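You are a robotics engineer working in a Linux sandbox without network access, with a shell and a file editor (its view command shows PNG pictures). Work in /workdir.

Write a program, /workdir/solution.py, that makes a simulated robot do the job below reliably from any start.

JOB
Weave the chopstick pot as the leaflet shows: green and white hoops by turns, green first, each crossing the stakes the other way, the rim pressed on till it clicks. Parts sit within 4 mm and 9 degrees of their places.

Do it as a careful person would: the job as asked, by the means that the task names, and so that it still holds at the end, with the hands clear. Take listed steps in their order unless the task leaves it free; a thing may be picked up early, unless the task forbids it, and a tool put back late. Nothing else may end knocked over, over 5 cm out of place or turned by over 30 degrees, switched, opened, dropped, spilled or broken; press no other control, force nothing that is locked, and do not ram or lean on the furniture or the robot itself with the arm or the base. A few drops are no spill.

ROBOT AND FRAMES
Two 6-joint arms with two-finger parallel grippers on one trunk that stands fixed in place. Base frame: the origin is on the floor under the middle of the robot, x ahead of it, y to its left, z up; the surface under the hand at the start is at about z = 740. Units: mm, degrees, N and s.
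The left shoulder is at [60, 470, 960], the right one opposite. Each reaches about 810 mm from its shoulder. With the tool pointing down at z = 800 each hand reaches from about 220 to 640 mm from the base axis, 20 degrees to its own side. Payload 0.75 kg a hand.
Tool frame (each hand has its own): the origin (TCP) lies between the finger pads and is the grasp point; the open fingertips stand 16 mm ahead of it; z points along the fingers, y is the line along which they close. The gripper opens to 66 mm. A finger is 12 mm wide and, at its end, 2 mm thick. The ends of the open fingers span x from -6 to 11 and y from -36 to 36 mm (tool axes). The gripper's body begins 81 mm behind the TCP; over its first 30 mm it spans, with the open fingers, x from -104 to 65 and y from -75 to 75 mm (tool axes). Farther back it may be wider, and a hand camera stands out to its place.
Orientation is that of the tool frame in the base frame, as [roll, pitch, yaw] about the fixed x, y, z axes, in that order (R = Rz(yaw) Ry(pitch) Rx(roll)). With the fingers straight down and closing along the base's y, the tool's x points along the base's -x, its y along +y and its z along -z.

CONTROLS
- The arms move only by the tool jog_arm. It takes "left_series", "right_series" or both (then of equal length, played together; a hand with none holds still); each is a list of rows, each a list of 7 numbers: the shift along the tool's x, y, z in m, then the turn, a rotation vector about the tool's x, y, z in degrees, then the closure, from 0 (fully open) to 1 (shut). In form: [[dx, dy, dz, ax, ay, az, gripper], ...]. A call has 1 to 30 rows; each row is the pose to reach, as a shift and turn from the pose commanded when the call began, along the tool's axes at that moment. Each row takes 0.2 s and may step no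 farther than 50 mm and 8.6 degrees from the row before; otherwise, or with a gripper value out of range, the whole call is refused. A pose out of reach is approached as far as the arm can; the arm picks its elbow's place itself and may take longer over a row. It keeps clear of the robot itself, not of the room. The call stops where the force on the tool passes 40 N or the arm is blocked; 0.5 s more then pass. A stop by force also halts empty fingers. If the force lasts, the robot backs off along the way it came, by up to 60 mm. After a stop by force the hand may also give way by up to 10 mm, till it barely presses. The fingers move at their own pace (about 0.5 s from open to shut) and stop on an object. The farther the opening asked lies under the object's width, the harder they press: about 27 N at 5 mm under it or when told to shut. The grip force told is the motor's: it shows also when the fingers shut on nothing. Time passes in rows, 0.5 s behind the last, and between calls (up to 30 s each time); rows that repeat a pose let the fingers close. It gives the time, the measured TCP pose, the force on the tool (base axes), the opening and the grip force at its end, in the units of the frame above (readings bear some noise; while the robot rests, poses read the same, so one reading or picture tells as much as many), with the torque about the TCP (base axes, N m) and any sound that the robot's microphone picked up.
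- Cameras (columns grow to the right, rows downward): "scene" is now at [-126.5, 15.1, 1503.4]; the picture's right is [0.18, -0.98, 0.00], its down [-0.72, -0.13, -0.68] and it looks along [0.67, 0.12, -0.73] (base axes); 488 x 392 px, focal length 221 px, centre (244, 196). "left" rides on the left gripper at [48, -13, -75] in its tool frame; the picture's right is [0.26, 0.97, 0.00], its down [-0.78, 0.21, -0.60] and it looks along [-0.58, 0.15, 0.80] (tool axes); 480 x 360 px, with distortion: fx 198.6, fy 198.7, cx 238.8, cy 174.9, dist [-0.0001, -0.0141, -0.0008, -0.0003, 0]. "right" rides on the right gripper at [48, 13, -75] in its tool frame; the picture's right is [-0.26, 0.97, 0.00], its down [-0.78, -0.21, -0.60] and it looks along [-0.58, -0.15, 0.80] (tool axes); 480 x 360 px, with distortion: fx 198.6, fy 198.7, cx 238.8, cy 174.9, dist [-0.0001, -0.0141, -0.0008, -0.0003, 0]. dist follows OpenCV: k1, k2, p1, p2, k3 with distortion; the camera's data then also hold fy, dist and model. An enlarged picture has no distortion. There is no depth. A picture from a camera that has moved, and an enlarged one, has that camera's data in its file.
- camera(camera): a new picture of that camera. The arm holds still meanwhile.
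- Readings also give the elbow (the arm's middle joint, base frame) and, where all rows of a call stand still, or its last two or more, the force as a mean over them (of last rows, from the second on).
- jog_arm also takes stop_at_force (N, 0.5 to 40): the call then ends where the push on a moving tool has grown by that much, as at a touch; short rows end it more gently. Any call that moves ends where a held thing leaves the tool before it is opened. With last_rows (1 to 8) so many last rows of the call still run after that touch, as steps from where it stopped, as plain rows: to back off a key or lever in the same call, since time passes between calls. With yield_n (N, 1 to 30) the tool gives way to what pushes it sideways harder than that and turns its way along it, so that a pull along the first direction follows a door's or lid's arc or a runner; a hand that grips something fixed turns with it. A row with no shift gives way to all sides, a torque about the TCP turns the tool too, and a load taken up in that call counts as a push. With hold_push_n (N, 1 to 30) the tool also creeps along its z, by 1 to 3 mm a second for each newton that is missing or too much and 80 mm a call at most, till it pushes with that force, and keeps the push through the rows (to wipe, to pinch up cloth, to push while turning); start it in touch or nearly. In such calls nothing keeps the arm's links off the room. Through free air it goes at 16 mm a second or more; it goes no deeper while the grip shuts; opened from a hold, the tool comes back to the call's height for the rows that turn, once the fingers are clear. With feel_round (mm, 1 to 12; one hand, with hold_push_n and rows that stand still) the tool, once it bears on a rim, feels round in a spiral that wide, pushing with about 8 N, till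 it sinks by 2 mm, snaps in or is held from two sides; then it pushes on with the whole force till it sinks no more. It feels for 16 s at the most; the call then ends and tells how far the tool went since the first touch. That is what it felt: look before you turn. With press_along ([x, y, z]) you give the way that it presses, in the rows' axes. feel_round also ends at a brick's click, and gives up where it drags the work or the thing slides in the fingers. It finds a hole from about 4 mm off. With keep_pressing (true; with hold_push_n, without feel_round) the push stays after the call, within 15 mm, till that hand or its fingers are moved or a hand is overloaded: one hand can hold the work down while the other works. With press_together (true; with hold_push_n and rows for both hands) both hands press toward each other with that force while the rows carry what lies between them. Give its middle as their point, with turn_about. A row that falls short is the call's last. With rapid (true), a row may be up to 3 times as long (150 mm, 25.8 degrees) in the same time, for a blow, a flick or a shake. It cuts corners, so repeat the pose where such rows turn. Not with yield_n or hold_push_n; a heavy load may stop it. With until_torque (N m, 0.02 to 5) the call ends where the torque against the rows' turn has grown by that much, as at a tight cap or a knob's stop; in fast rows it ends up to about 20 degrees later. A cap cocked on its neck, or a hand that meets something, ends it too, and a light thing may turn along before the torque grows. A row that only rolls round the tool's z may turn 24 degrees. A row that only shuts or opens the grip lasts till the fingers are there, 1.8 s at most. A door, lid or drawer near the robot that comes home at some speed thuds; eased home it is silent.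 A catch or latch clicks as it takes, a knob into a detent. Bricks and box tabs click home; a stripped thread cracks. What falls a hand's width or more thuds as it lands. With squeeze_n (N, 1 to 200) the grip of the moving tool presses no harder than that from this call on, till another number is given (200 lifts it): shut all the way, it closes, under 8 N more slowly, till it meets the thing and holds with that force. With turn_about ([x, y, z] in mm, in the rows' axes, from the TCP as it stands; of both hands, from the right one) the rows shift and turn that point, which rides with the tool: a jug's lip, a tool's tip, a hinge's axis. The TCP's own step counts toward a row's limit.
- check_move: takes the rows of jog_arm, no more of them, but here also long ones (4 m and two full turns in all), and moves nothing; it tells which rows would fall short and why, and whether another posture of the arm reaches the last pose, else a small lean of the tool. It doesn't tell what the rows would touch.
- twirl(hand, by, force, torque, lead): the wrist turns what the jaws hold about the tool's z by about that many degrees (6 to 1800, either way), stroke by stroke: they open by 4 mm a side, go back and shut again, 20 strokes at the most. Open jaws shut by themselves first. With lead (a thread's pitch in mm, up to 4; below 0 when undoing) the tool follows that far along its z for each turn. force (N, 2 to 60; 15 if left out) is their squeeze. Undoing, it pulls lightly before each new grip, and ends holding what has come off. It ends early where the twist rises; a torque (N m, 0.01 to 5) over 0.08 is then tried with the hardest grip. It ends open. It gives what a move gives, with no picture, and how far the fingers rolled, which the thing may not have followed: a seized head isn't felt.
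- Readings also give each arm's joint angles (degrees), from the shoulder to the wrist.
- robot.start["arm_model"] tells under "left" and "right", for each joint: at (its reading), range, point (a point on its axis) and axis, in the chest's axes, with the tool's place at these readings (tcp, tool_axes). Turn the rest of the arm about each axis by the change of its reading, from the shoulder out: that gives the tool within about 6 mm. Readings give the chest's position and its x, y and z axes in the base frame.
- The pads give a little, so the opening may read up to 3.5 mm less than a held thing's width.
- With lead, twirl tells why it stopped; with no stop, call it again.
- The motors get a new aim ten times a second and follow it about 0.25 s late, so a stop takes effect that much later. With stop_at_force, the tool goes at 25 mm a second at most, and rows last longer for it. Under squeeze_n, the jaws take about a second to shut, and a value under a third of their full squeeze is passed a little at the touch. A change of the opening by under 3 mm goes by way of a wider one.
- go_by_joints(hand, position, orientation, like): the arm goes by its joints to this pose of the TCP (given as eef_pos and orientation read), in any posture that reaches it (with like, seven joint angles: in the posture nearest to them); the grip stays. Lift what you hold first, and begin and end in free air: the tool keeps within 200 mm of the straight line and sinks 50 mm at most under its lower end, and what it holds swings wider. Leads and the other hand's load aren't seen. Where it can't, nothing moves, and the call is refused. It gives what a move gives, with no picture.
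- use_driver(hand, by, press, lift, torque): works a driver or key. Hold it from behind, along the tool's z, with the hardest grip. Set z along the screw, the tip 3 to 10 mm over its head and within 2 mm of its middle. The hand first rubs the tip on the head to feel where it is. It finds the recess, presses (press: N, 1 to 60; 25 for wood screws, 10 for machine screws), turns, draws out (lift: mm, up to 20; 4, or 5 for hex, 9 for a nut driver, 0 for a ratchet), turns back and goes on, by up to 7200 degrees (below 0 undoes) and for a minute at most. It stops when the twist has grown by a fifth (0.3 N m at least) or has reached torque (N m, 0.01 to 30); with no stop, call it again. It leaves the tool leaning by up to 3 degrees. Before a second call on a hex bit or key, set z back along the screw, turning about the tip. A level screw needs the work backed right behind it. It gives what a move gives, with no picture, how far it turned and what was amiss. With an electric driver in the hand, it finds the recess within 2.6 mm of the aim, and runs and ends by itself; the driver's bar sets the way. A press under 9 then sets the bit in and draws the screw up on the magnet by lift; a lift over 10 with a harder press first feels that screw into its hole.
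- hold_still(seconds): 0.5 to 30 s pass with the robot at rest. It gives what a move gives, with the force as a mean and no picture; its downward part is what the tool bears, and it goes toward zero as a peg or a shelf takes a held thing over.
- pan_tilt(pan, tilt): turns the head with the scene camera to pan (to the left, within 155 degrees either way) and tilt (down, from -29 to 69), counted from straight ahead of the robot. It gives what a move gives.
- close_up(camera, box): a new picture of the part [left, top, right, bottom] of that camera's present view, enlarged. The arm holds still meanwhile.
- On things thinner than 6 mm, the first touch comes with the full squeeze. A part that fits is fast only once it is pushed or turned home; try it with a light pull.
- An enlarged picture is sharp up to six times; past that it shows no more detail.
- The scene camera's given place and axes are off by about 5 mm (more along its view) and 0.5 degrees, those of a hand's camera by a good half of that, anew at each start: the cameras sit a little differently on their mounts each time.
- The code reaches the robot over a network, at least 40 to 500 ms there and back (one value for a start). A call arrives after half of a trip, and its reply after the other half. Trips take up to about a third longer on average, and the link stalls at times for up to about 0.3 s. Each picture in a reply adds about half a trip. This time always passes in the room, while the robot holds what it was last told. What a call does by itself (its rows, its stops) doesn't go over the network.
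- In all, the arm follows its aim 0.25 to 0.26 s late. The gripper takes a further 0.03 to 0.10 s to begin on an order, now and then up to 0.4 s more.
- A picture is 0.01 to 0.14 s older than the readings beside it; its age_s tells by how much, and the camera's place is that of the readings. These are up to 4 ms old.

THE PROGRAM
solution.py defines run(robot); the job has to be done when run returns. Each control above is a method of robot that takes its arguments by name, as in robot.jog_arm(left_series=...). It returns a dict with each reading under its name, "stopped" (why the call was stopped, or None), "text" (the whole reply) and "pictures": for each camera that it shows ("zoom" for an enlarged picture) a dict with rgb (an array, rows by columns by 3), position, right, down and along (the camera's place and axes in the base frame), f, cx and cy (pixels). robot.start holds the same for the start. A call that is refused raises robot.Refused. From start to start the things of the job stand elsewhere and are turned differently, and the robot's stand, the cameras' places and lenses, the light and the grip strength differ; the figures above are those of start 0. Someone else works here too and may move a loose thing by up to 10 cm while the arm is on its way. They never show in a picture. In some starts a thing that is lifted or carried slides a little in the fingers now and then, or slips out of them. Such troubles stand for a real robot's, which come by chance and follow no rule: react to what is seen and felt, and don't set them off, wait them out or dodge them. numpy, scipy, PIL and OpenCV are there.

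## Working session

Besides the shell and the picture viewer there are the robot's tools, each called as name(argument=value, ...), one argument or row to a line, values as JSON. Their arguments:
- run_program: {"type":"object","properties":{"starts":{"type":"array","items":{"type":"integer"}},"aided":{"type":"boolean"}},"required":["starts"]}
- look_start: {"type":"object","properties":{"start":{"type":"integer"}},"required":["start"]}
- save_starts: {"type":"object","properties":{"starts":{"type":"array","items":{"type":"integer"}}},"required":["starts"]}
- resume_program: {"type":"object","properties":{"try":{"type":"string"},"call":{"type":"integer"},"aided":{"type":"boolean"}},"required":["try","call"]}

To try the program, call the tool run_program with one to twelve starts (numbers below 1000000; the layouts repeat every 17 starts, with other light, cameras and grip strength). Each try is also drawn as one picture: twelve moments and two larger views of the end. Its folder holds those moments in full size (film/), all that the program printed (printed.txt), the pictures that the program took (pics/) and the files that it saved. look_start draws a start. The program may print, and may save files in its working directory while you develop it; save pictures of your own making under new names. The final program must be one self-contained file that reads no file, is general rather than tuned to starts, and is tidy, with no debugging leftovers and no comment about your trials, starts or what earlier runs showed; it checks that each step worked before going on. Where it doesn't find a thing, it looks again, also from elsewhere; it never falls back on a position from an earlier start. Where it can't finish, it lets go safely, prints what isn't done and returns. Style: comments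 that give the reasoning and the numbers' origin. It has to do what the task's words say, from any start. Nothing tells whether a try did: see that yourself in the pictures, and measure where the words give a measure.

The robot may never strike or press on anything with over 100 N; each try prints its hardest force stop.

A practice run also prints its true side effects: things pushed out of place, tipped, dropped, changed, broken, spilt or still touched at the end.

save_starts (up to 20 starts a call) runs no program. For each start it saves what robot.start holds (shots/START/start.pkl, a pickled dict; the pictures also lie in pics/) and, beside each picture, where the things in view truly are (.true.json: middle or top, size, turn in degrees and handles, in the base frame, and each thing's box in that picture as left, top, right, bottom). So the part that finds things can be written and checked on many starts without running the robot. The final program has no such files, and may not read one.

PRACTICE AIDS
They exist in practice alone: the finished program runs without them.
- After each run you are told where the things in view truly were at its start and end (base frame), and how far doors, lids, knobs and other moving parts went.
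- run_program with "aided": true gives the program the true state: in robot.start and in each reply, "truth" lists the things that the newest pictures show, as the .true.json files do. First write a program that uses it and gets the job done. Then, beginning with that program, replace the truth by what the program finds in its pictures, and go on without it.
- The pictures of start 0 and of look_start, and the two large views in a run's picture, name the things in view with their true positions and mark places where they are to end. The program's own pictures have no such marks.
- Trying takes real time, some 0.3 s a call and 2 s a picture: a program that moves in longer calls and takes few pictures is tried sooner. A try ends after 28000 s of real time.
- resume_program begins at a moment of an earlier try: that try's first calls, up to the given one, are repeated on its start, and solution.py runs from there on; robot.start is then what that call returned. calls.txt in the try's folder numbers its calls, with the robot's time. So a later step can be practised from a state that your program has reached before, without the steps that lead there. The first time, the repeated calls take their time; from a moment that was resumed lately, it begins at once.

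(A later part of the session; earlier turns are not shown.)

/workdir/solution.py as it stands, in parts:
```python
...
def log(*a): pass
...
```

View /tmp/m.png

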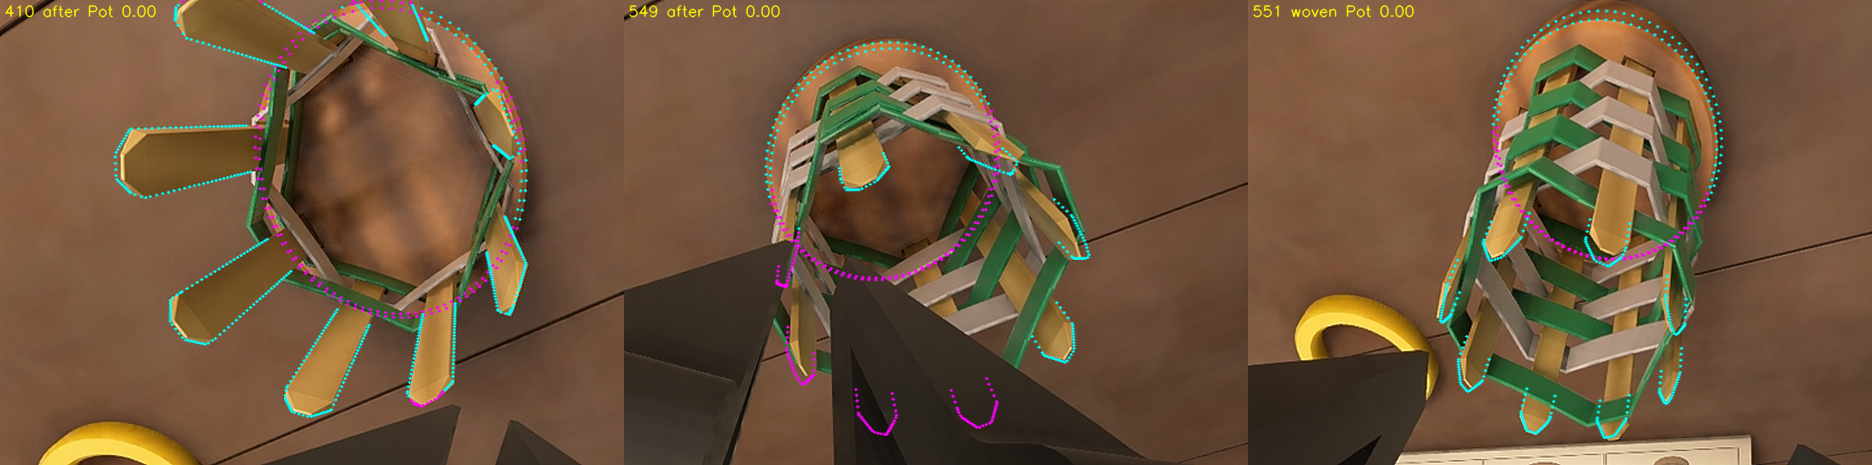

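```bash
cd /workdir && cat > /tmp/t.py <<'E'
import re,glob,numpy as np
np.set_printoptions(precision=2,suppress=True)
def vecs(l): return [np.array(v.split(),float) for v in re.findall(r'\[([^\]]*)\]',l)]
P=[];T=[]
for f in glob.glob('/workdir/runs/02[12]_*/log.txt'):
    st=0
    for l in open(f):
        if 'pressed 18' in l: P.append(vecs(l)[0][2]); st=1
        elif st and ' top ' in l: T.append([*vecs(l)[0][:3],float(l.split()[-1])]); st=0
T=np.array(T); print(len(P),np.percentile(P,[0,5,50,95,100])); print(np.percentile(T,[0,5,25,50,95,100],axis=0))
E
python3 /tmp/t.py; grep -h -A3 "  touch" runs/0{19,20,21}_*/log.txt | grep -E "dragged" | cut -c1-110 | head -8; sed -n '/^ 54[0-9] /p' runs/022_start3/log.txt | grep -E "seen|deep|down" | cut -c1-120
```

```text
121 [-28.   -23.97 -22.16 -20.   -18.07]
[[-6.99 -6.93 -3.02  0.56]
 [-2.1  -5.78 -0.13  0.66]
 [-0.7  -2.1   0.02  0.79]
 [-0.15 -0.16  0.06  0.88]
 [ 1.32  3.13  3.19  1.  ]
 [ 2.23  9.64  3.8   1.  ]]
  47   159   dragged [-0.57  4.18  0.78 -0.13 -0.04  0.08] [ 15.4 -12.9   1.5]
  63   177   dragged [-4.8  -0.74 -0.31  0.46 -0.47 -0.6 ] [14.4 -5.6 -0.2]
  47   144   dragged [-2.89 -2.65  0.61 -0.26 -0.41  0.17] [ 12.4 -16.    3.2]
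  66   171   dragged [-0.84  1.48  0.78 -0.17 -0.29 -0.33] [17.2 -9.2  3.6]
  86   249   dragged [-3.18 -0.21 -1.25  0.2  -0.74  0.52] [10.7 -8.9 -2.2]
 116   321   dragged [-2.    1.71  0.82 -0.14 -0.98 -0.45] [16.3 -8.1  3.8]
  47   128   dragged [-2.88  1.62 -1.06 -0.63 -1.37 -0.33] [14.5 -9.7  1.5]
  47   128   dragged [-4.32  0.54  0.11 -0.6  -1.14  0.35] [ 10.3 -11.7   0.2]
 543  1208    down [-0.78  0.5  -4.39 -0.24 -0.11  0.01] [-8.4  7.7  0. ]
 545  1208    seen [-0.1   0.17 -4.33  0.43 -0.56  0.33] -4.8 -3.87
 546  1214    deep [-0.08  0.1  -8.81  0.67 -0.18  0.36] [-0.5  0.5  5.5]
```

```bash
cd /workdir && wc -l src/*.py && cat build.sh && cat /tmp/ed.py && cat src/a_geom.py
```

```text
  115 src/a_geom.py
  230 src/b_view.py
  334 src/c_arm.py
  299 src/d_parts.py
  695 src/e_job.py
 1673 total
#!/bin/bash
# dev build; extra python lines as arguments
cd /workdir
( cat src/a_geom.py src/b_view.py src/c_arm.py src/d_parts.py dev/dbg.py dev/rec.py; grep -v '#F$' src/e_job.py; cat dev/tail.py; for l in "$@"; do echo "$l"; done ) > solution.py
python3 -m py_compile solution.py
def sub(f,a,b,n=1):
    s=open(f).read(); assert s.count(a)>=1,(f,a); assert n!=1 or s.count(a)==1,(f,a,s.count(a)); open(f,'w').write(s.replace(a,b))
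def between(f,a,b,new):
    s=open(f).read(); i=s.index(a); j=s.index(b,i) if b else len(s); open(f,'w').write(s[:i]+new+s[j:])
A='/workdir/src/c_arm.py'; B='/workdir/src/b_view.py'; D='/workdir/src/d_parts.py'; E='/workdir/src/e_job.py'; G='/workdir/src/a_geom.py'
import copy
import itertools
from collections import namedtuple

import cv2
import numpy as np
from scipy.spatial.transform import Rotation


class Trouble(Exception):
    """A check failed: the step has to be tried anew."""


# ---------------------------------------------------------------- geometry
# Units are mm and degrees. A pose is a 4 x 4 matrix.

def rot(v):
    return cv2.Rodrigues(np.radians(np.array(v, float)))[0]


def rotvec(R):
    return Rotation.from_matrix(R).as_rotvec(degrees=True)


def pose(p=(0, 0, 0), R=np.eye(3)):
    T = np.eye(4)
    T[:3, :3], T[:3, 3] = R, p
    return T


def spin(angle):
    return pose(R=rot([0, 0, angle]))


def inv(T):
    return pose(-T[:3, :3].T @ T[:3, 3], T[:3, :3].T)


def app(T, points):
    return np.asarray(points, float) @ T[:3, :3].T + T[:3, 3]


def bump(T, x):
    """T shifted by x[:3] and turned by x[3:] along its own axes."""
    return T @ pose(x[:3], rot(x[3:6]))


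def six(T):
    return np.r_[T[:3, 3], rotvec(T[:3, :3])]


def raised(T, dz):
    return pose([0, 0, dz]) @ T


def norm(v):
    return np.linalg.norm(v, axis=-1)


def unit(v):
    return v / (norm(v)[..., None] + 1e-9)


def heading(v):
    return np.degrees(np.arctan2(v[1], v[0]))


def way(angle):
    return rot([0, 0, angle])[:, 0]


def wrap(angle, period=360):
    return (angle + period / 2) % period - period / 2


def level(xy, z, yaw=0):
    return pose([xy[0], xy[1], z]) @ spin(yaw)


def down(yaw, lean=0):
    """Fingers down with the tool's x toward yaw, then leant toward its x."""
    return rot([0, 0, yaw]) @ np.diag([1., -1, -1]) @ rot([0, lean, 0])


def upright(T):
    return level(T[:2, 3], T[2, 3], heading(T[:3, 0]))


def tilt(T):
    return np.degrees(np.arccos(np.clip(T[2, 2], -1, 1)))


def apart(A, B):
    """Distance between two poses as seen from above."""
    return norm(A[:2, 3] - B[:2, 3])


def off_line(points, a, b):
    """Distance of points from the segment between a and b."""
    t = np.clip((points - a) @ (b - a) / ((b - a) @ (b - a) + 1e-9), 0, 1)
    return norm(points - a - t[..., None] * (b - a))


def nudges(*ranges):
    """All small poses from (half range, step) for each of x, y, z and the turns about them."""
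    ranges = [r or (0, 1) for r in ranges + (None,) * (6 - len(ranges))]
    steps = [np.arange(-(half // step), half // step + 1) * step for half, step in ranges]
    return np.array([bump(np.eye(4), x) for x in itertools.product(*steps)])


def slope_of(function, x):
    value = function(x)
    return value, np.stack([(function(x + d) - value) / .001 for d in .001 * np.eye(len(x))], 1)
```

```bash
cd /workdir && cat src/b_view.py
```

```text
# ---------------------------------------------------------------- shapes

class Shape:
    """A solid lofted through rings of corners, each anticlockwise from above.

    The rings run up its outside; a hollow solid goes on down its inside.
    """

    def __init__(self, rings, hollow=False, spacing=3.):
        self.rings, self.corners = len(rings), np.vstack(rings)
        index = np.arange(len(self.corners)).reshape(len(rings), -1)
        pairs = list(zip(index, np.roll(index, -1, 0)))
        faces = [[a[i - 1], a[i], b[i], b[i - 1]]
                 for a, b in (pairs if hollow else pairs[:-1]) for i in range(len(a))]
        self.faces = np.array(faces if hollow else faces + [index[0][::-1], index[-1]])
        quads = self.corners[self.faces]
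        self.middles = quads.mean(1)
        self.normals = np.cross(quads[:, 2] - quads[:, 0], quads[:, 3] - quads[:, 1])
        owner = {(f[i - 1], f[i]): k for k, f in enumerate(self.faces) for i in range(4)}
        marks, sides = [], []
        for (i, j), k in owner.items():
            a, b = self.corners[i], self.corners[j]
            marks.append(line(a, b, max(1, round(norm(b - a) / spacing))))
            sides += [(k, owner[j, i])] * len(marks[-1])
        self.marks, self.sides = np.vstack(marks), np.array(sides)

    def outline(self, T, view):
        """Marks along the silhouette, running so that the solid is on their left."""
        facing = ((app(inv(T), view.place) - self.middles) * self.normals).sum(1) > 0
        return self.marks[facing[self.sides[:, 0]] & ~facing[self.sides[:, 1]]]


def line(a, b, count):
    """Marks (place and direction) spread along an edge."""
    a, b = np.array(a, float), np.array(b, float)
    t = (np.arange(count)[:, None] + .5) / count
    return np.c_[a + (b - a) * t, np.tile(unit(b - a), (count, 1))]


def loop(corners, spacing):
    return np.vstack([line(a, b, max(1, round(norm(b - a) / spacing)))
                      for a, b in zip(np.roll(corners, 1, 0), corners)])


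def moved(T, marks):
    return np.c_[app(T, marks[:, :3]), marks[:, 3:] @ T[:3, :3].T]


def circle(radius, z, count=48):
    return np.array([radius * way(a) + [0, 0, z] for a in np.arange(count) * 360 / count])


def box(x, y, z):
    return np.array([[x, -y, z], [x, y, z], [-x, y, z], [-x, -y, z]], float)


def hoop_ring(offset, z, outer=41.5, inner=34.5, long=8.5, short=7.5):
    """A hoop's 16 corners: flats outside and inside the stakes by turns, joined by slants."""
    flats = [(outer, long, 0), (inner, short, 45)]
    mid = np.array([rot([0, 0, 90 * k + turn]) @ [r, side * half, z]
                    for k in range(4) for r, half, turn in flats for side in (-1, 1)])
    out = np.cross(unit(mid - np.roll(mid, 1, 0)), [0, 0, 1])
    mitre = out + np.roll(out, -1, 0)
    return mid + offset * mitre / (mitre * out).sum(1)[:, None]


# ---------------------------------------------------------------- pictures

class View:
    """A picture without distortion, and the pose of its camera."""

    def __init__(self, picture):
        self.rgb = picture['rgb']
        self.f, self.centre = picture['f'], np.array([picture['cx'], picture['cy']]) - .5
        u, _, v = np.linalg.svd(np.c_[picture['right'], picture['down'], picture['along']])
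        self.pose = pose(picture['position'], u @ v)
        # In logarithms, light and colour cast only add a constant; 12 tames the dark grain.
        log = np.log(cv2.GaussianBlur(self.rgb.astype(np.float32), (0, 0), .8) + 12)
        # A fourth channel is zero on all kinds of wood, and grows toward green.
        self.log = np.dstack([log, np.maximum(log[..., 1] - log[..., 0] + .2, 0)])
        self.hidden = np.zeros(self.rgb.shape[:2], np.uint8)

    @property
    def place(self):
        return self.pose[:3, 3]

    def pixel(self, points):
        c = (np.asarray(points, float) - self.place) @ self.pose[:3, :3]
        return self.centre + self.f * c[..., :2] / np.maximum(c[..., 2:], 1)

    def at(self, image, uv):
        grid = np.clip(uv, -9, 9999).astype(np.float32).reshape(len(uv), -1, 2)
        values = cv2.remap(image, grid, None, cv2.INTER_LINEAR, borderMode=cv2.BORDER_REPLICATE)
        return values.reshape(uv.shape[:-1] + image.shape[2:])

    def shows(self, uv):
        inside = (uv > 2).all(-1) & (uv < np.array(self.hidden.shape[::-1]) - 3).all(-1)
        return inside & (self.at(self.hidden, uv) == 0)

    def across(self, marks):
        """The marks' pixels and the directions to their left."""
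        uv = self.pixel(marks[:, :3])
        along = unit(self.pixel(marks[:, :3] + .1 * marks[:, 3:]) - uv)
        return uv, np.c_[along[:, 1], -along[:, 0]]

    def edges(self, marks, reach, tone):
        """For each mark the best edge within reach pixels: its pixel, normal and weight.

        Only edges count at which the tone (weights of the log channels) rises to the left.
        """
        uv, normal = self.across(marks)
        steps = np.arange(-reach - 1, reach + 1.01, .5)
        probes = uv[:, None] + normal[:, None] * steps[:, None]
        profile = sum(self.at(self.log, probes + normal[:, None, ::-1] * [side, -side])
                      for side in (-1.5, 0, 1.5)) / 3
        slope = (profile[:, 2:] - profile[:, :-2]) @ tone
        before, here, after = slope[:, :-2], slope[:, 1:-1], slope[:, 2:]
        steps = steps[2:-2]
        # A slope of .02 a pixel is the grain's, one of .1 is a clear edge.
        clear = np.minimum(here / .1, 1) * ((here >= after) & (here > before) & (here > .02))
        best = np.arange(len(uv)), (clear * np.exp(-1.4 * (steps / reach) ** 2)).argmax(1)
        bend = np.minimum(before[best] - 2 * here[best] + after[best], -1e-6)
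        offset = steps[best[1]] + np.clip(.25 * (before[best] - after[best]) / bend, -.5, .5)
        return uv + normal * offset[:, None], normal, clear[best] * self.shows(uv)

    def contrast(self, marks, poses, tone, width):
        """For each pose, how much the tone rises across the marks, over width mm a side."""
        image = self.log @ np.float32(tone)
        middle = moved(poses[len(poses) // 2], marks)
        normal = self.across(middle)[1] * np.maximum(width * self.f / norm(middle[:, :3] - self.place), 1.5)[:, None]
        uv = self.pixel(np.einsum('kij,nj->kni', poses[:, :3, :3], marks[:, :3]) + poses[:, None, :3, 3])
        rise = self.at(image, uv + normal) - self.at(image, uv - normal)
        return (np.clip(rise, -.4, .4) * self.shows(uv)).sum(1)

    def behind(self, solids):
        """The same picture, with what lies behind the hulls of these point sets left out."""
        view = copy.copy(self)
        view.hidden = self.hidden.copy()
        for points in solids:
            hull = cv2.convexHull(np.clip(self.pixel(points), -9999, 9999).astype(np.int32))
            cv2.fillConvexPoly(view.hidden, hull, 1)
            cv2.polylines(view.hidden, [hull], True, 1, 7)
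        return view

    def search(self, thing, middle, half, cell=2.5):
        """Rough (score, pose) of such things on the table within half of middle, best first.

        The picture is laid flat at the thing's height. Each of its spokes asks that the tone
        stands out at a first point against the others, and that those are bare table.
        """
        pad, count = int(abs(thing.spokes).max() / cell) + 1, int(half / cell)
        steps = np.arange(-count - pad, count + pad + .9, .5) * cell
        uv = self.pixel(np.stack(np.broadcast_arrays(
            middle[0] + steps[:, None], middle[1] + steps, thing.top), -1))
        flat, seen = self.at(self.log, uv), self.shows(uv)[::2, ::2]
        tone = flat @ np.float32(thing.hue)
        size = 2 * round(2 * thing.slack / cell) + 1
        on = cv2.dilate(tone, cv2.getStructuringElement(cv2.MORPH_ELLIPSE, (size, size)))[::2, ::2]
        # The table's sheen lifts its log green by up to .3; the leaflet's paper lies .7 above.
        bright = flat[..., 1] > np.percentile(self.log[self.hidden == 0, 1], 30) + .5
        off = (tone + bright)[::2, ::2]
        scores = []
        for yaw in thing.headings:
            total = 0
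            for spoke in np.rint(thing.spokes @ rot([0, 0, yaw])[:2, :2].T / cell).astype(int) + pad:
                first, *others = [np.s_[i:i + 2 * count + 1, j:j + 2 * count + 1] for i, j in spoke]
                rise = (on[first] - np.max([off[part] for part in others], 0)) / thing.rise
                total += np.tanh(4 * rise - 1.3) * (seen[first] & seen[others[0]])
            scores.append(cv2.blur(np.float32(total) / len(thing.spokes), (3, 3)))
        score, turn = np.max(scores, 0), np.argmax(scores, 0)
        found = []
        while score.max() > .3:
            i, j = np.unravel_index(score.argmax(), score.shape)
            xy = middle[:2] + (np.array([i, j]) - count) * cell
            found.append((score[i, j], level(xy, thing.top, thing.headings[turn[i, j]])))
            cv2.circle(score, (int(j), int(i)), int(60 / cell), 0, -1)
        return found


# A model is a list of (view, marks_of, tone); marks_of(pose, view) gives marks in its frame.
Sighting = namedtuple('Sighting', 'pose share shown doubt')


def scan(model, starts, shifts, width):
    """Of all starts, each with all shifts, the pose whose outline has the most contrast."""
    tried = []
    for T in starts:
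        values = sum(view.contrast(marks_of(T, view), T @ shifts, tone, width) for view, marks_of, tone in model)
        tried.append((values.max(), T @ shifts[values.argmax()]))
    return max(tried, key=lambda pair: pair[0])[1]


def best_of(sightings):
    """The one with the most marks on edges; by its share alone, a pose would gain by hiding marks."""
    return max(sightings, key=lambda seen: seen.share * seen.shown)


def fit(model, start, spread, reaches=(6, 5, 4, 3, 2, 2, 1.5)):
    """Lays a model onto the edges in pictures, the search narrowing through reaches (pixels).

    spread tells how far it may shift and turn from start along its own axes. Gives the pose,
    the share of the marks in view that lie on an edge, the share in view, and the pose's covariance.
    """
    x = np.zeros(6)
    prior = np.diag(1 / np.array(spread, float) ** 2)
    for reach in reaches:
        T = bump(start, x)
        views, marks = [part[0] for part in model], [marks_of(T, view) for view, marks_of, _ in model]
        found = [view.edges(moved(T, m), reach, tone) for (view, _, tone), m in zip(model, marks)]
        clear = np.concatenate([weight for _, _, weight in found])

        def gaps(x):
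            T = bump(start, x)
            return np.concatenate([((view.pixel(app(T, m[:, :3])) - uv) * normal).sum(1)
                                   for view, m, (uv, normal, _) in zip(views, marks, found)])

        gap, slopes = slope_of(gaps, x)
        step = np.zeros(6)
        for _ in range(4):
            weight = clear / (1 + ((gap + slopes @ step) / (.25 * reach)) ** 2)
            known = slopes.T @ (slopes * weight[:, None])
            step = -np.linalg.solve(known + prior, slopes.T @ (weight * gap) + prior @ x)
        x = x + step
    hits = ((clear > 0) & (abs(gap + slopes @ step) < 1.2)).sum()
    shown = sum(view.shows(view.pixel(app(T, m[:, :3]))).sum() for view, m in zip(views, marks))
    # Neighbouring marks err alike, so they count half; the .001 keeps a ring's turn finite.
    return Sighting(bump(start, x), hits / max(shown, 30), shown / len(gap),
                    np.linalg.inv(known / 2 + .001 * np.eye(6)))
```

```bash
cd /workdir && cat src/c_arm.py
```

```text
# ---------------------------------------------------------------- arms

# Links, from robot.start["arm_model"]: shoulder to elbow, elbow to wrist, wrist to TCP.
UPPER, FORE, HAND = 305.9, 300., 199.8
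# The middle of the fingertips. This and the finger's shape are from the hand cameras' pictures.
TIP = np.array([3., 0, 16])
# A finger: corners (x, y from its pad outward, z) of the wedge and of the knuckle behind it.
FINGER = [np.array([[x, y, z] for xs, ys, z in part for x in xs for y in ys], float) for part in (
    [((-3, 9), (-.5, 4), 17), ((-25, 19), (-.5, 25), -34)],
    [((-40, 19), (0, 25), -34), ((-45, 28), (5, 27), -43), ((-45, 28), (5, 30), -62)])]
# The edges of its outline: the back, the end and the lower side.
FINGER_EDGES = np.vstack([line([7.9, 3.3, 16], [13.7, 15.1, -12], 14), line([-1.65, .35, 16], [7.9, .35, 16], 12),
                          line([-11.6, 3, -12], [-1.65, .35, 16], 14)])
# Corners of the gripper's body, from the task's figures, and of its camera.
BODY = np.array([[x, side * y, z] for x, y, z in ((-104, 75, -81), (65, 75, -81), (80, 35, -56)) for side in (-1, 1)], float)
TABLE = 740
# x and z of the front edge of the robot's own deck, from check_move.
DECK = 160, 890
SHOULDER = np.eye(6)[1]


def clearance(T, opening, points):
    """How far the hand at pose T stays off these points, and its body off the table and the robot's own deck."""
    x, y, z = app(inv(T), points).T
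    half = opening / 2
    behind, ahead, aside = (np.interp(z, [-81, -80, -56, -55, -35, -34, 17], sizes) for sizes in (
        [104, 45, 45, 45, 45, 25, 3], [80, 80, 80, 28, 28, 19, 9], [75, *[half + 30] * 4, half + 25, half + 4]))
    body = app(T, BODY)
    return min(np.max([-behind - x, x - ahead, abs(y) - aside, z - 17], 0).min(), body[:, 2].min() - TABLE,
               np.maximum(body[:, 0] - DECK[0], body[:, 2] - DECK[1]).min())


class Arm:
    """One arm with its camera, made to go where it is told to within a millimetre.

    Joints are counted as waist, shoulder, elbow, roll, wrist and spin. Two things stand
    between a command and the tool. Friction leaves each joint behind its aim by an amount
    that depends on the way it last moved (lag); the aims are led by that much. And the
    readings are off by some degrees (errors); pictures of level things show by how much.
    """

    def __init__(self, robot, name):
        self.robot, self.name = robot, name
        self.side = 1 if name == 'left' else -1
        self.shoulder = np.array([60, 470 * self.side, 960.])
        # The camera's told place and the told pose differ by up to a millimetre; skew makes them agree.
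        self.heard, self.skew = '', np.zeros(6)
        self.read(robot.start)
        self.aim, self.closure = self.forward(self.q), 0.
        first = View(robot.start['pictures'][name])
        self.lens = first.f, first.centre
        self.mount = self.told_mount = inv(self.aim) @ first.pose
        # Reading minus aim after moving up (first row) and down; refined with every move.
        self.lag = np.array([[-.15, -.2, 0, -.15, -.2, -.3], [.15, 2., .85, .15, .1, .3]])
        # The six joints' errors, and x, y and yaw of the thing in view; the task tells of 2 to 6 degrees.
        self.errors, self.doubt = np.zeros(9), np.diag([1.5, 1.5, 1.5, 3, 3, 3, 0, 0, 0]) ** 2
        self.keep_errors()
        # What the fingers hold, its pose in the tool's frame, and the opening that lets it go.
        self.held = self.hold = self.release = None

    # ---- kinematics

    def forward(self, q):
        upper = rot([0, 0, q[0]]) @ rot([0, q[1], 0])
        fore = upper @ rot([0, q[2], 0])
        tool = fore @ rot([0, 0, q[3]]) @ rot([0, q[4], 0]) @ rot([0, 0, q[5]])
        return pose(self.shoulder + UPPER * upper[:, 2] + FORE * fore[:, 2] + HAND * tool[:, 2], tool)

    def wrist(self, T):
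        return T[:3, 3] - HAND * T[:3, 2] - self.shoulder

    def backward(self, T):
        """Joints for a pose; one out of reach gives the stretched arm."""
        w = self.wrist(T)
        d = np.clip(norm(w), 50, UPPER + FORE - .01)
        shoulder = np.degrees(np.arctan2(norm(w[:2]), w[2])
                              - np.arccos((UPPER ** 2 + d * d - FORE ** 2) / (2 * UPPER * d)))
        elbow = np.degrees(np.arccos((d * d - UPPER ** 2 - FORE ** 2) / (2 * UPPER * FORE)))
        rest = (rot([0, 0, heading(w)]) @ rot([0, shoulder + elbow, 0])).T @ T[:3, :3]
        return np.r_[heading(w), shoulder, elbow, Rotation.from_matrix(rest).as_euler('ZYZ', degrees=True)]

    def joints(self, T):
        return self.backward(T) - self.errors[:6]

    @property
    def tool(self):
        return self.forward(self.q + self.errors[:6])

    @property
    def cruise(self):
        """Height of the TCP on its way: the fingertips and what they hold clear the stakes by 20 mm."""
        return 1062 if isinstance(self.held, Stake) else 955

    def reaches(self, T, spare=10):
        """Whether a pose is within reach, with a bend left in the elbow and room in the joints.

        The shoulder's range ends at 70 degrees, and the aims lead by up to 3.
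        """
        q, w = self.joints(T), self.wrist(T)
        return (norm(w[:2]) > 150 and norm(w) < UPPER + FORE - spare
                and q[1] < 67 and abs(q[3]) < 80 and 12 < q[4] < 120 and abs(q[5]) < 160)

    def within(self, T):
        """The pose, drawn toward the shoulder as far as it takes to be in reach."""
        w = self.wrist(T)
        over = norm(w[:2]) - np.sqrt((UPPER + FORE - 10) ** 2 - w[2] ** 2)
        return pose(max(over, 0) * way(heading(-w))) @ T

    def distance(self, T):
        return norm(T[:2, 3] - self.shoulder[:2])

    def bearing(self, T):
        """Direction from a place toward the shoulder: the tool's yaw with no spin."""
        return heading(self.shoulder[:2] - T[:2, 3])

    # ---- seeing

    def camera(self, q, errors):
        return self.forward(q + errors[:6]) @ self.mount

    def vantage(self, T, distance, turn=0, lean=5):
        """The steepest pose from which the camera sees a place in front of the fingers."""
        sight = self.mount[:3, 3] + distance * unit(np.array([-.22, 0, 1]))
        turned = [down(self.bearing(T), a) @ rot([0, 0, turn]) for a in range(lean, -50, -5)]
        poses = [pose(T[:3, 3] - R @ sight, R) for R in turned]
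        poses = [raised(X, max(0, self.cruise - X[2, 3])) for X in poses]
        return next((X for X in poses if self.reaches(X, 15)), self.within(poses[len(poses) // 2]))

    def look(self, points, fingers=False):
        """The closest enlargement that shows these points; the fingers are left out of it."""
        f, centre = self.lens
        c = app(inv(self.camera(self.q, self.errors)), np.reshape(points, (-1, 3)))
        size = np.array([480, 360])
        uv = np.clip(centre + f * c[:, :2] / np.maximum(c[:, 2:], 1), 0, size)
        half = size * np.clip((np.ptp(uv, axis=0) / size).max(), 1 / 6, .99) / 2
        middle = np.clip((uv.min(0) + uv.max(0)) / 2, half, size - half)
        reply = self.robot.close_up(camera=self.name, box=np.r_[middle - half, middle + half].tolist())
        view = View(reply['pictures']['zoom'])
        # A hand that bears on something may have crept on since the last reading.
        view.q = self.backward(view.pose @ inv(self.told_mount))
        self.skew, self.q = self.skew + (view.q - self.q) * self.settled, view.q
        view.pose, view.tool = self.camera(self.q, self.errors), self.tool
        return view if fingers else view.behind(app(view.tool, (part + [0, self.opening / 2, 0]) * [1, side, 1])
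                                                for side in (-1, 1) for part in FINGER)

    def find_mount(self):
        """The camera sits some millimetres off its told place; the fingers show by how much."""
        one = FINGER_EDGES + [0, self.opening / 2, 0, 0, 0, 0]
        marks = np.vstack([one, one * [1, -1, 1, -1, 1, -1]])
        view = self.look(app(self.tool, marks[:, :3] * [1.5, 1.2, 1]), fingers=True)
        model = [(view, lambda T, view: marks, np.array([0, 1., 0, 0]))]
        rough = scan(model, [view.tool @ pose([0, 0, z]) for z in range(-8, 9, 2)], nudges((9, .8), (9, .8)), .6)
        seen = fit(model, rough, (4, 4, 4, .05, .05, .1))
        rec('mount', view, T=seen.pose, m=marks); log('mount', self.name, six(inv(view.tool) @ seen.pose), seen.share)  #D
        if seen.share > .7:
            self.mount = inv(seen.pose) @ view.tool @ self.mount
        return seen.share > .7

    def calibrate(self, view, seen, height, again=False):
        """Refines the errors (Kalman filter) from a level thing of known height.

        The errors change a little with posture, so each new thing starts from the base ones;
        again tells that it is the thing last seen, and hasn't moved. Returns its new pose.
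        """
        relative = inv(view.pose) @ seen.pose
        if not again:
            self.errors = self.base[0].copy()
            T = self.camera(view.q, self.errors) @ relative
            self.errors[6:] = *T[:2, 3], heading(T[:3, 0])
            self.doubt = self.base[1] + np.diag([.2] * 6 + [300, 300, 100]) ** 2

        def gaps(x):
            return six(inv(level(x[6:], height, x[8])) @ self.camera(view.q, x) @ relative)

        # What constant errors leave unexplained between near postures: .5 mm and .25 degrees.
        x, noise = self.errors, seen.doubt + np.diag([.5, .5, .5, .25, .25, .25]) ** 2
        for _ in range(2):
            gap, slopes = slope_of(gaps, x)
            gain = self.doubt @ slopes.T @ np.linalg.inv(slopes @ self.doubt @ slopes.T + noise)
            x = self.errors - gain @ (gap + slopes @ (self.errors - x))
        self.errors, self.doubt = x, self.doubt - gain @ slopes @ self.doubt
        return self.camera(view.q, x) @ relative

    def keep_errors(self):
        self.base = self.errors, np.pad(self.doubt[:6, :6], (0, 3))

    # ---- moving

    def read(self, reply):
        R = Rotation.from_euler('xyz', reply[self.name + '_orientation'], degrees=True).as_matrix()
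        self.q, self.settled = self.backward(pose(reply[self.name + '_eef_pos'], R)) + self.skew, False
        self.force = np.array(reply[self.name + '_contact_force'])
        self.opening = reply[self.name + '_gripper_width']
        self.heard += reply.get('heard') or ''
        self.reply = reply

    def rise(self):
        """Goes up by the one control that takes a pose outright; from then on the aim is known."""
        self.aim = self.within(raised(self.forward(self.q), max(5, 1025 - self.tool[2, 3])))
        angles = Rotation.from_matrix(self.aim[:3, :3]).as_euler('xyz', degrees=True)
        self.read(self.robot.go_by_joints(hand=self.name, position=self.aim[:3, 3].tolist(), orientation=angles.tolist(),
                                          like=list(self.reply[self.name + '_joint angles'])))
        log('rise', self.name, self.q - self.backward(self.aim))  #D

    def recover(self):
        """Gets clear of the table, and sure of the aim again, which a stop leaves in doubt."""
        self.move(self.tool, *self.lane(self.tool, max(1020, self.cruise)), step=15, free=False)
        self.rise()

    def send(self, aims):
        """Plays joint aims as rows of jog_arm. Returns whether it ran to the end."""
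        poses, last = [], self.backward(self.aim)
        for q in aims:
            step = six(inv(self.forward(last)) @ self.forward(q))
            count = int(max(norm(step[:3]) / 46, norm(step[3:]) / 8)) + 1
            poses += [self.forward(last + (q - last) * (i + 1) / count) for i in range(count)]
            last = q
        for i in range(0, len(poses), 30):
            rows = [[*(six(inv(self.aim) @ T) * ([.001] * 3 + [1] * 3)).tolist(), self.closure]
                    for T in poses[i:i + 30]]
            self.read(self.robot.jog_arm(**{self.name + '_series': rows}))
            self.aim = poses[i:i + 30][-1]
            note(self)  #D
            if self.reply['stopped'] or 'out of reach' in self.reply['text']:
                self.aim = self.forward(self.q)
                return False
        return True

    def follow(self, path, free=True):
        """Goes through joint readings, leading each joint by its lag.

        In free air it learns the lag, and a stop is a trouble.
        """
        path = np.array([self.q, *path])
        sense = np.sign(np.diff(path, axis=0)) * (np.ptp(path, axis=0) > .03)
        lead = sense * (self.lag[1] - self.lag[0]) / 2 - self.lag.mean(0)
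        done = self.send([path[0] + lead[0], *(path[1:] + lead), path[-1] + lead[-1]])
        if free:
            if not done:
                raise Trouble(f'the {self.name} arm was stopped: {self.reply["stopped"]}')
            rec('mv', kind='move', aim=path[-1] + lead[-1], q=self.q, sense=sense[-1], target=path[-1], arm=self.name)  #D
            miss = np.clip(self.q - path[-1], -1, 1)
            self.lag += miss * np.where(sense[-1] > 0, [[.4], [.2]], [[.2], [.4]]) * abs(sense[-1])

    def between(self, A, B, step):
        """Joint readings along the straight way from A to B, easing in and out."""
        first, last = self.joints(A), self.joints(B)
        count = int(1.3 * max(norm(B[:3, 3] - A[:3, 3]) / step, norm(last - first) / 7)) + 1
        path = []
        for t in np.arange(1, count + 1) / count:
            t = .5 * t + .25 - .25 * np.cos(np.pi * t)
            z = unit(A[:3, 2] * (1 - t) + B[:3, 2] * t)
            x = unit(np.cross([0, 1, 0], z))
            wrist = self.shoulder + self.wrist(A) * (1 - t) + self.wrist(B) * t
            q = self.joints(pose(wrist + HAND * z, np.c_[x, np.cross(z, x), z]))
            path.append(np.r_[q[:5], first[5] * (1 - t) + last[5] * t])
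        return path

    def move(self, *poses, step=35, free=True):
        poses = [self.tool, *poses]
        self.follow([q for A, B in zip(poses, poses[1:]) for q in self.between(A, B, step)], free)

    def lane(self, T, height):
        """The way from a pose up to a height."""
        rise = height - T[2, 3]
        return [self.within(raised(T, rise * t)) for t in (.4, 1) if rise > 5]

    def travel(self, T):
        """Up, across and down, so that nothing on the table is in the way."""
        self.move(*self.lane(self.tool, self.cruise), *self.lane(T, self.cruise)[::-1], T)

    def park(self):
        self.travel(pose([330, 470 * self.side, max(1020, self.cruise)], down(180)))

    def swing(self, point, depth):
        """Where a point (base frame) gets as the shoulder alone lowers it by depth, and the joints' change."""
        arm = point - self.shoulder
        reach = norm(arm[:2])
        return point + depth * np.r_[arm[:2] * arm[2] / reach ** 2, -1], SHOULDER * np.degrees(depth / reach)

    def miss(self, T, point):
        """Where a point (tool frame) would land if it sank now, and its height; both from where pose T has it."""
        now, goal = app(self.tool, point), app(T, point)
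        return (self.swing(now, now[2] - goal[2])[0] - goal)[:2], now[2] - goal[2]

    def trim(self, T, point=TIP, near=1.2, height=0, tries=5):
        """Brings a point (tool frame) to where pose T has it, or to where it can sink there from that height.

        On small steps the joints stick and then jump by 3 mm. A dying wobble leaves each in the middle
        of its play instead, with a scatter of .6 mm; the shoulder comes from above, as it will go on.
        Returns whether it got within near.
        """
        target = self.joints(T) - self.swing(app(T, point), height)[1]
        for _ in range(tries):
            sag, play = self.lag.mean(0), (self.lag[1] - self.lag[0]) / 2
            wobble = np.array([(play + size) * sense for size, sense in zip(
                (.5, .4, .3, .2, .1, 0, 0, 0), (-1, 1, -1, 1, -1, 1, 0, 0))])
            wobble[:, 1] = play[1] * np.array([-1, -1, -1, 1, 1, 1, 1, 1]) - [.9, .9, .9, .9, .45, 0, 0, 0]
            if not self.send(target - sag + wobble):
                raise Trouble(f'the {self.name} arm was stopped: {self.reply["stopped"]}')
            self.lag, self.settled = self.lag + .5 * np.clip(self.q - target, -1, 1), True
            aside, above = self.miss(T, point)
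            log('      trim', aside, above - height, self.q - target); rec('mv', kind='trim', aim=target - sag, q=self.q, arm=self.name)  #D
            if norm(aside) < near and abs(above - height) < 2:
                return True
        return False

    def sink(self, point, depth):
        """Lowers a point (tool frame) by the shoulder alone, which strays least from its way."""
        change = self.swing(app(self.tool, point), depth)[1]
        aim = self.backward(self.aim)
        aim[1] = self.q[1] - self.lag[0, 1]
        self.send([aim + change * t for t in [*np.linspace(0, 1, int(depth / 3.5) + 2)[1:], 1]])

    def load(self, force, q):
        """How far the joints' aims must lead for the fingertips to press down with a force.

        Shoulder and elbow give by 1 degree for 5.6 N m. A lower aim for the tool would push sideways too.
        """
        lever = slope_of(lambda q: app(self.forward(q), TIP), q)[1][2] * 180 / np.pi / 1000
        return -force * lever / 5.6 * [0, 1, 1, 0, 0, 0]

    def press(self, force):
        self.follow([self.q + self.load(force, self.q) * t for t in (.3, .6, 1, 1.001, 1.002)], free=False)

    def set_jaws(self, opening):
        """The opening that the jaws take during the next move."""
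        self.closure = float(np.clip(1 - opening / 66, 0, 1))

    def grip(self, opening):
        self.set_jaws(opening)
        self.send([self.q - self.lag.mean(0)] * 4)
```

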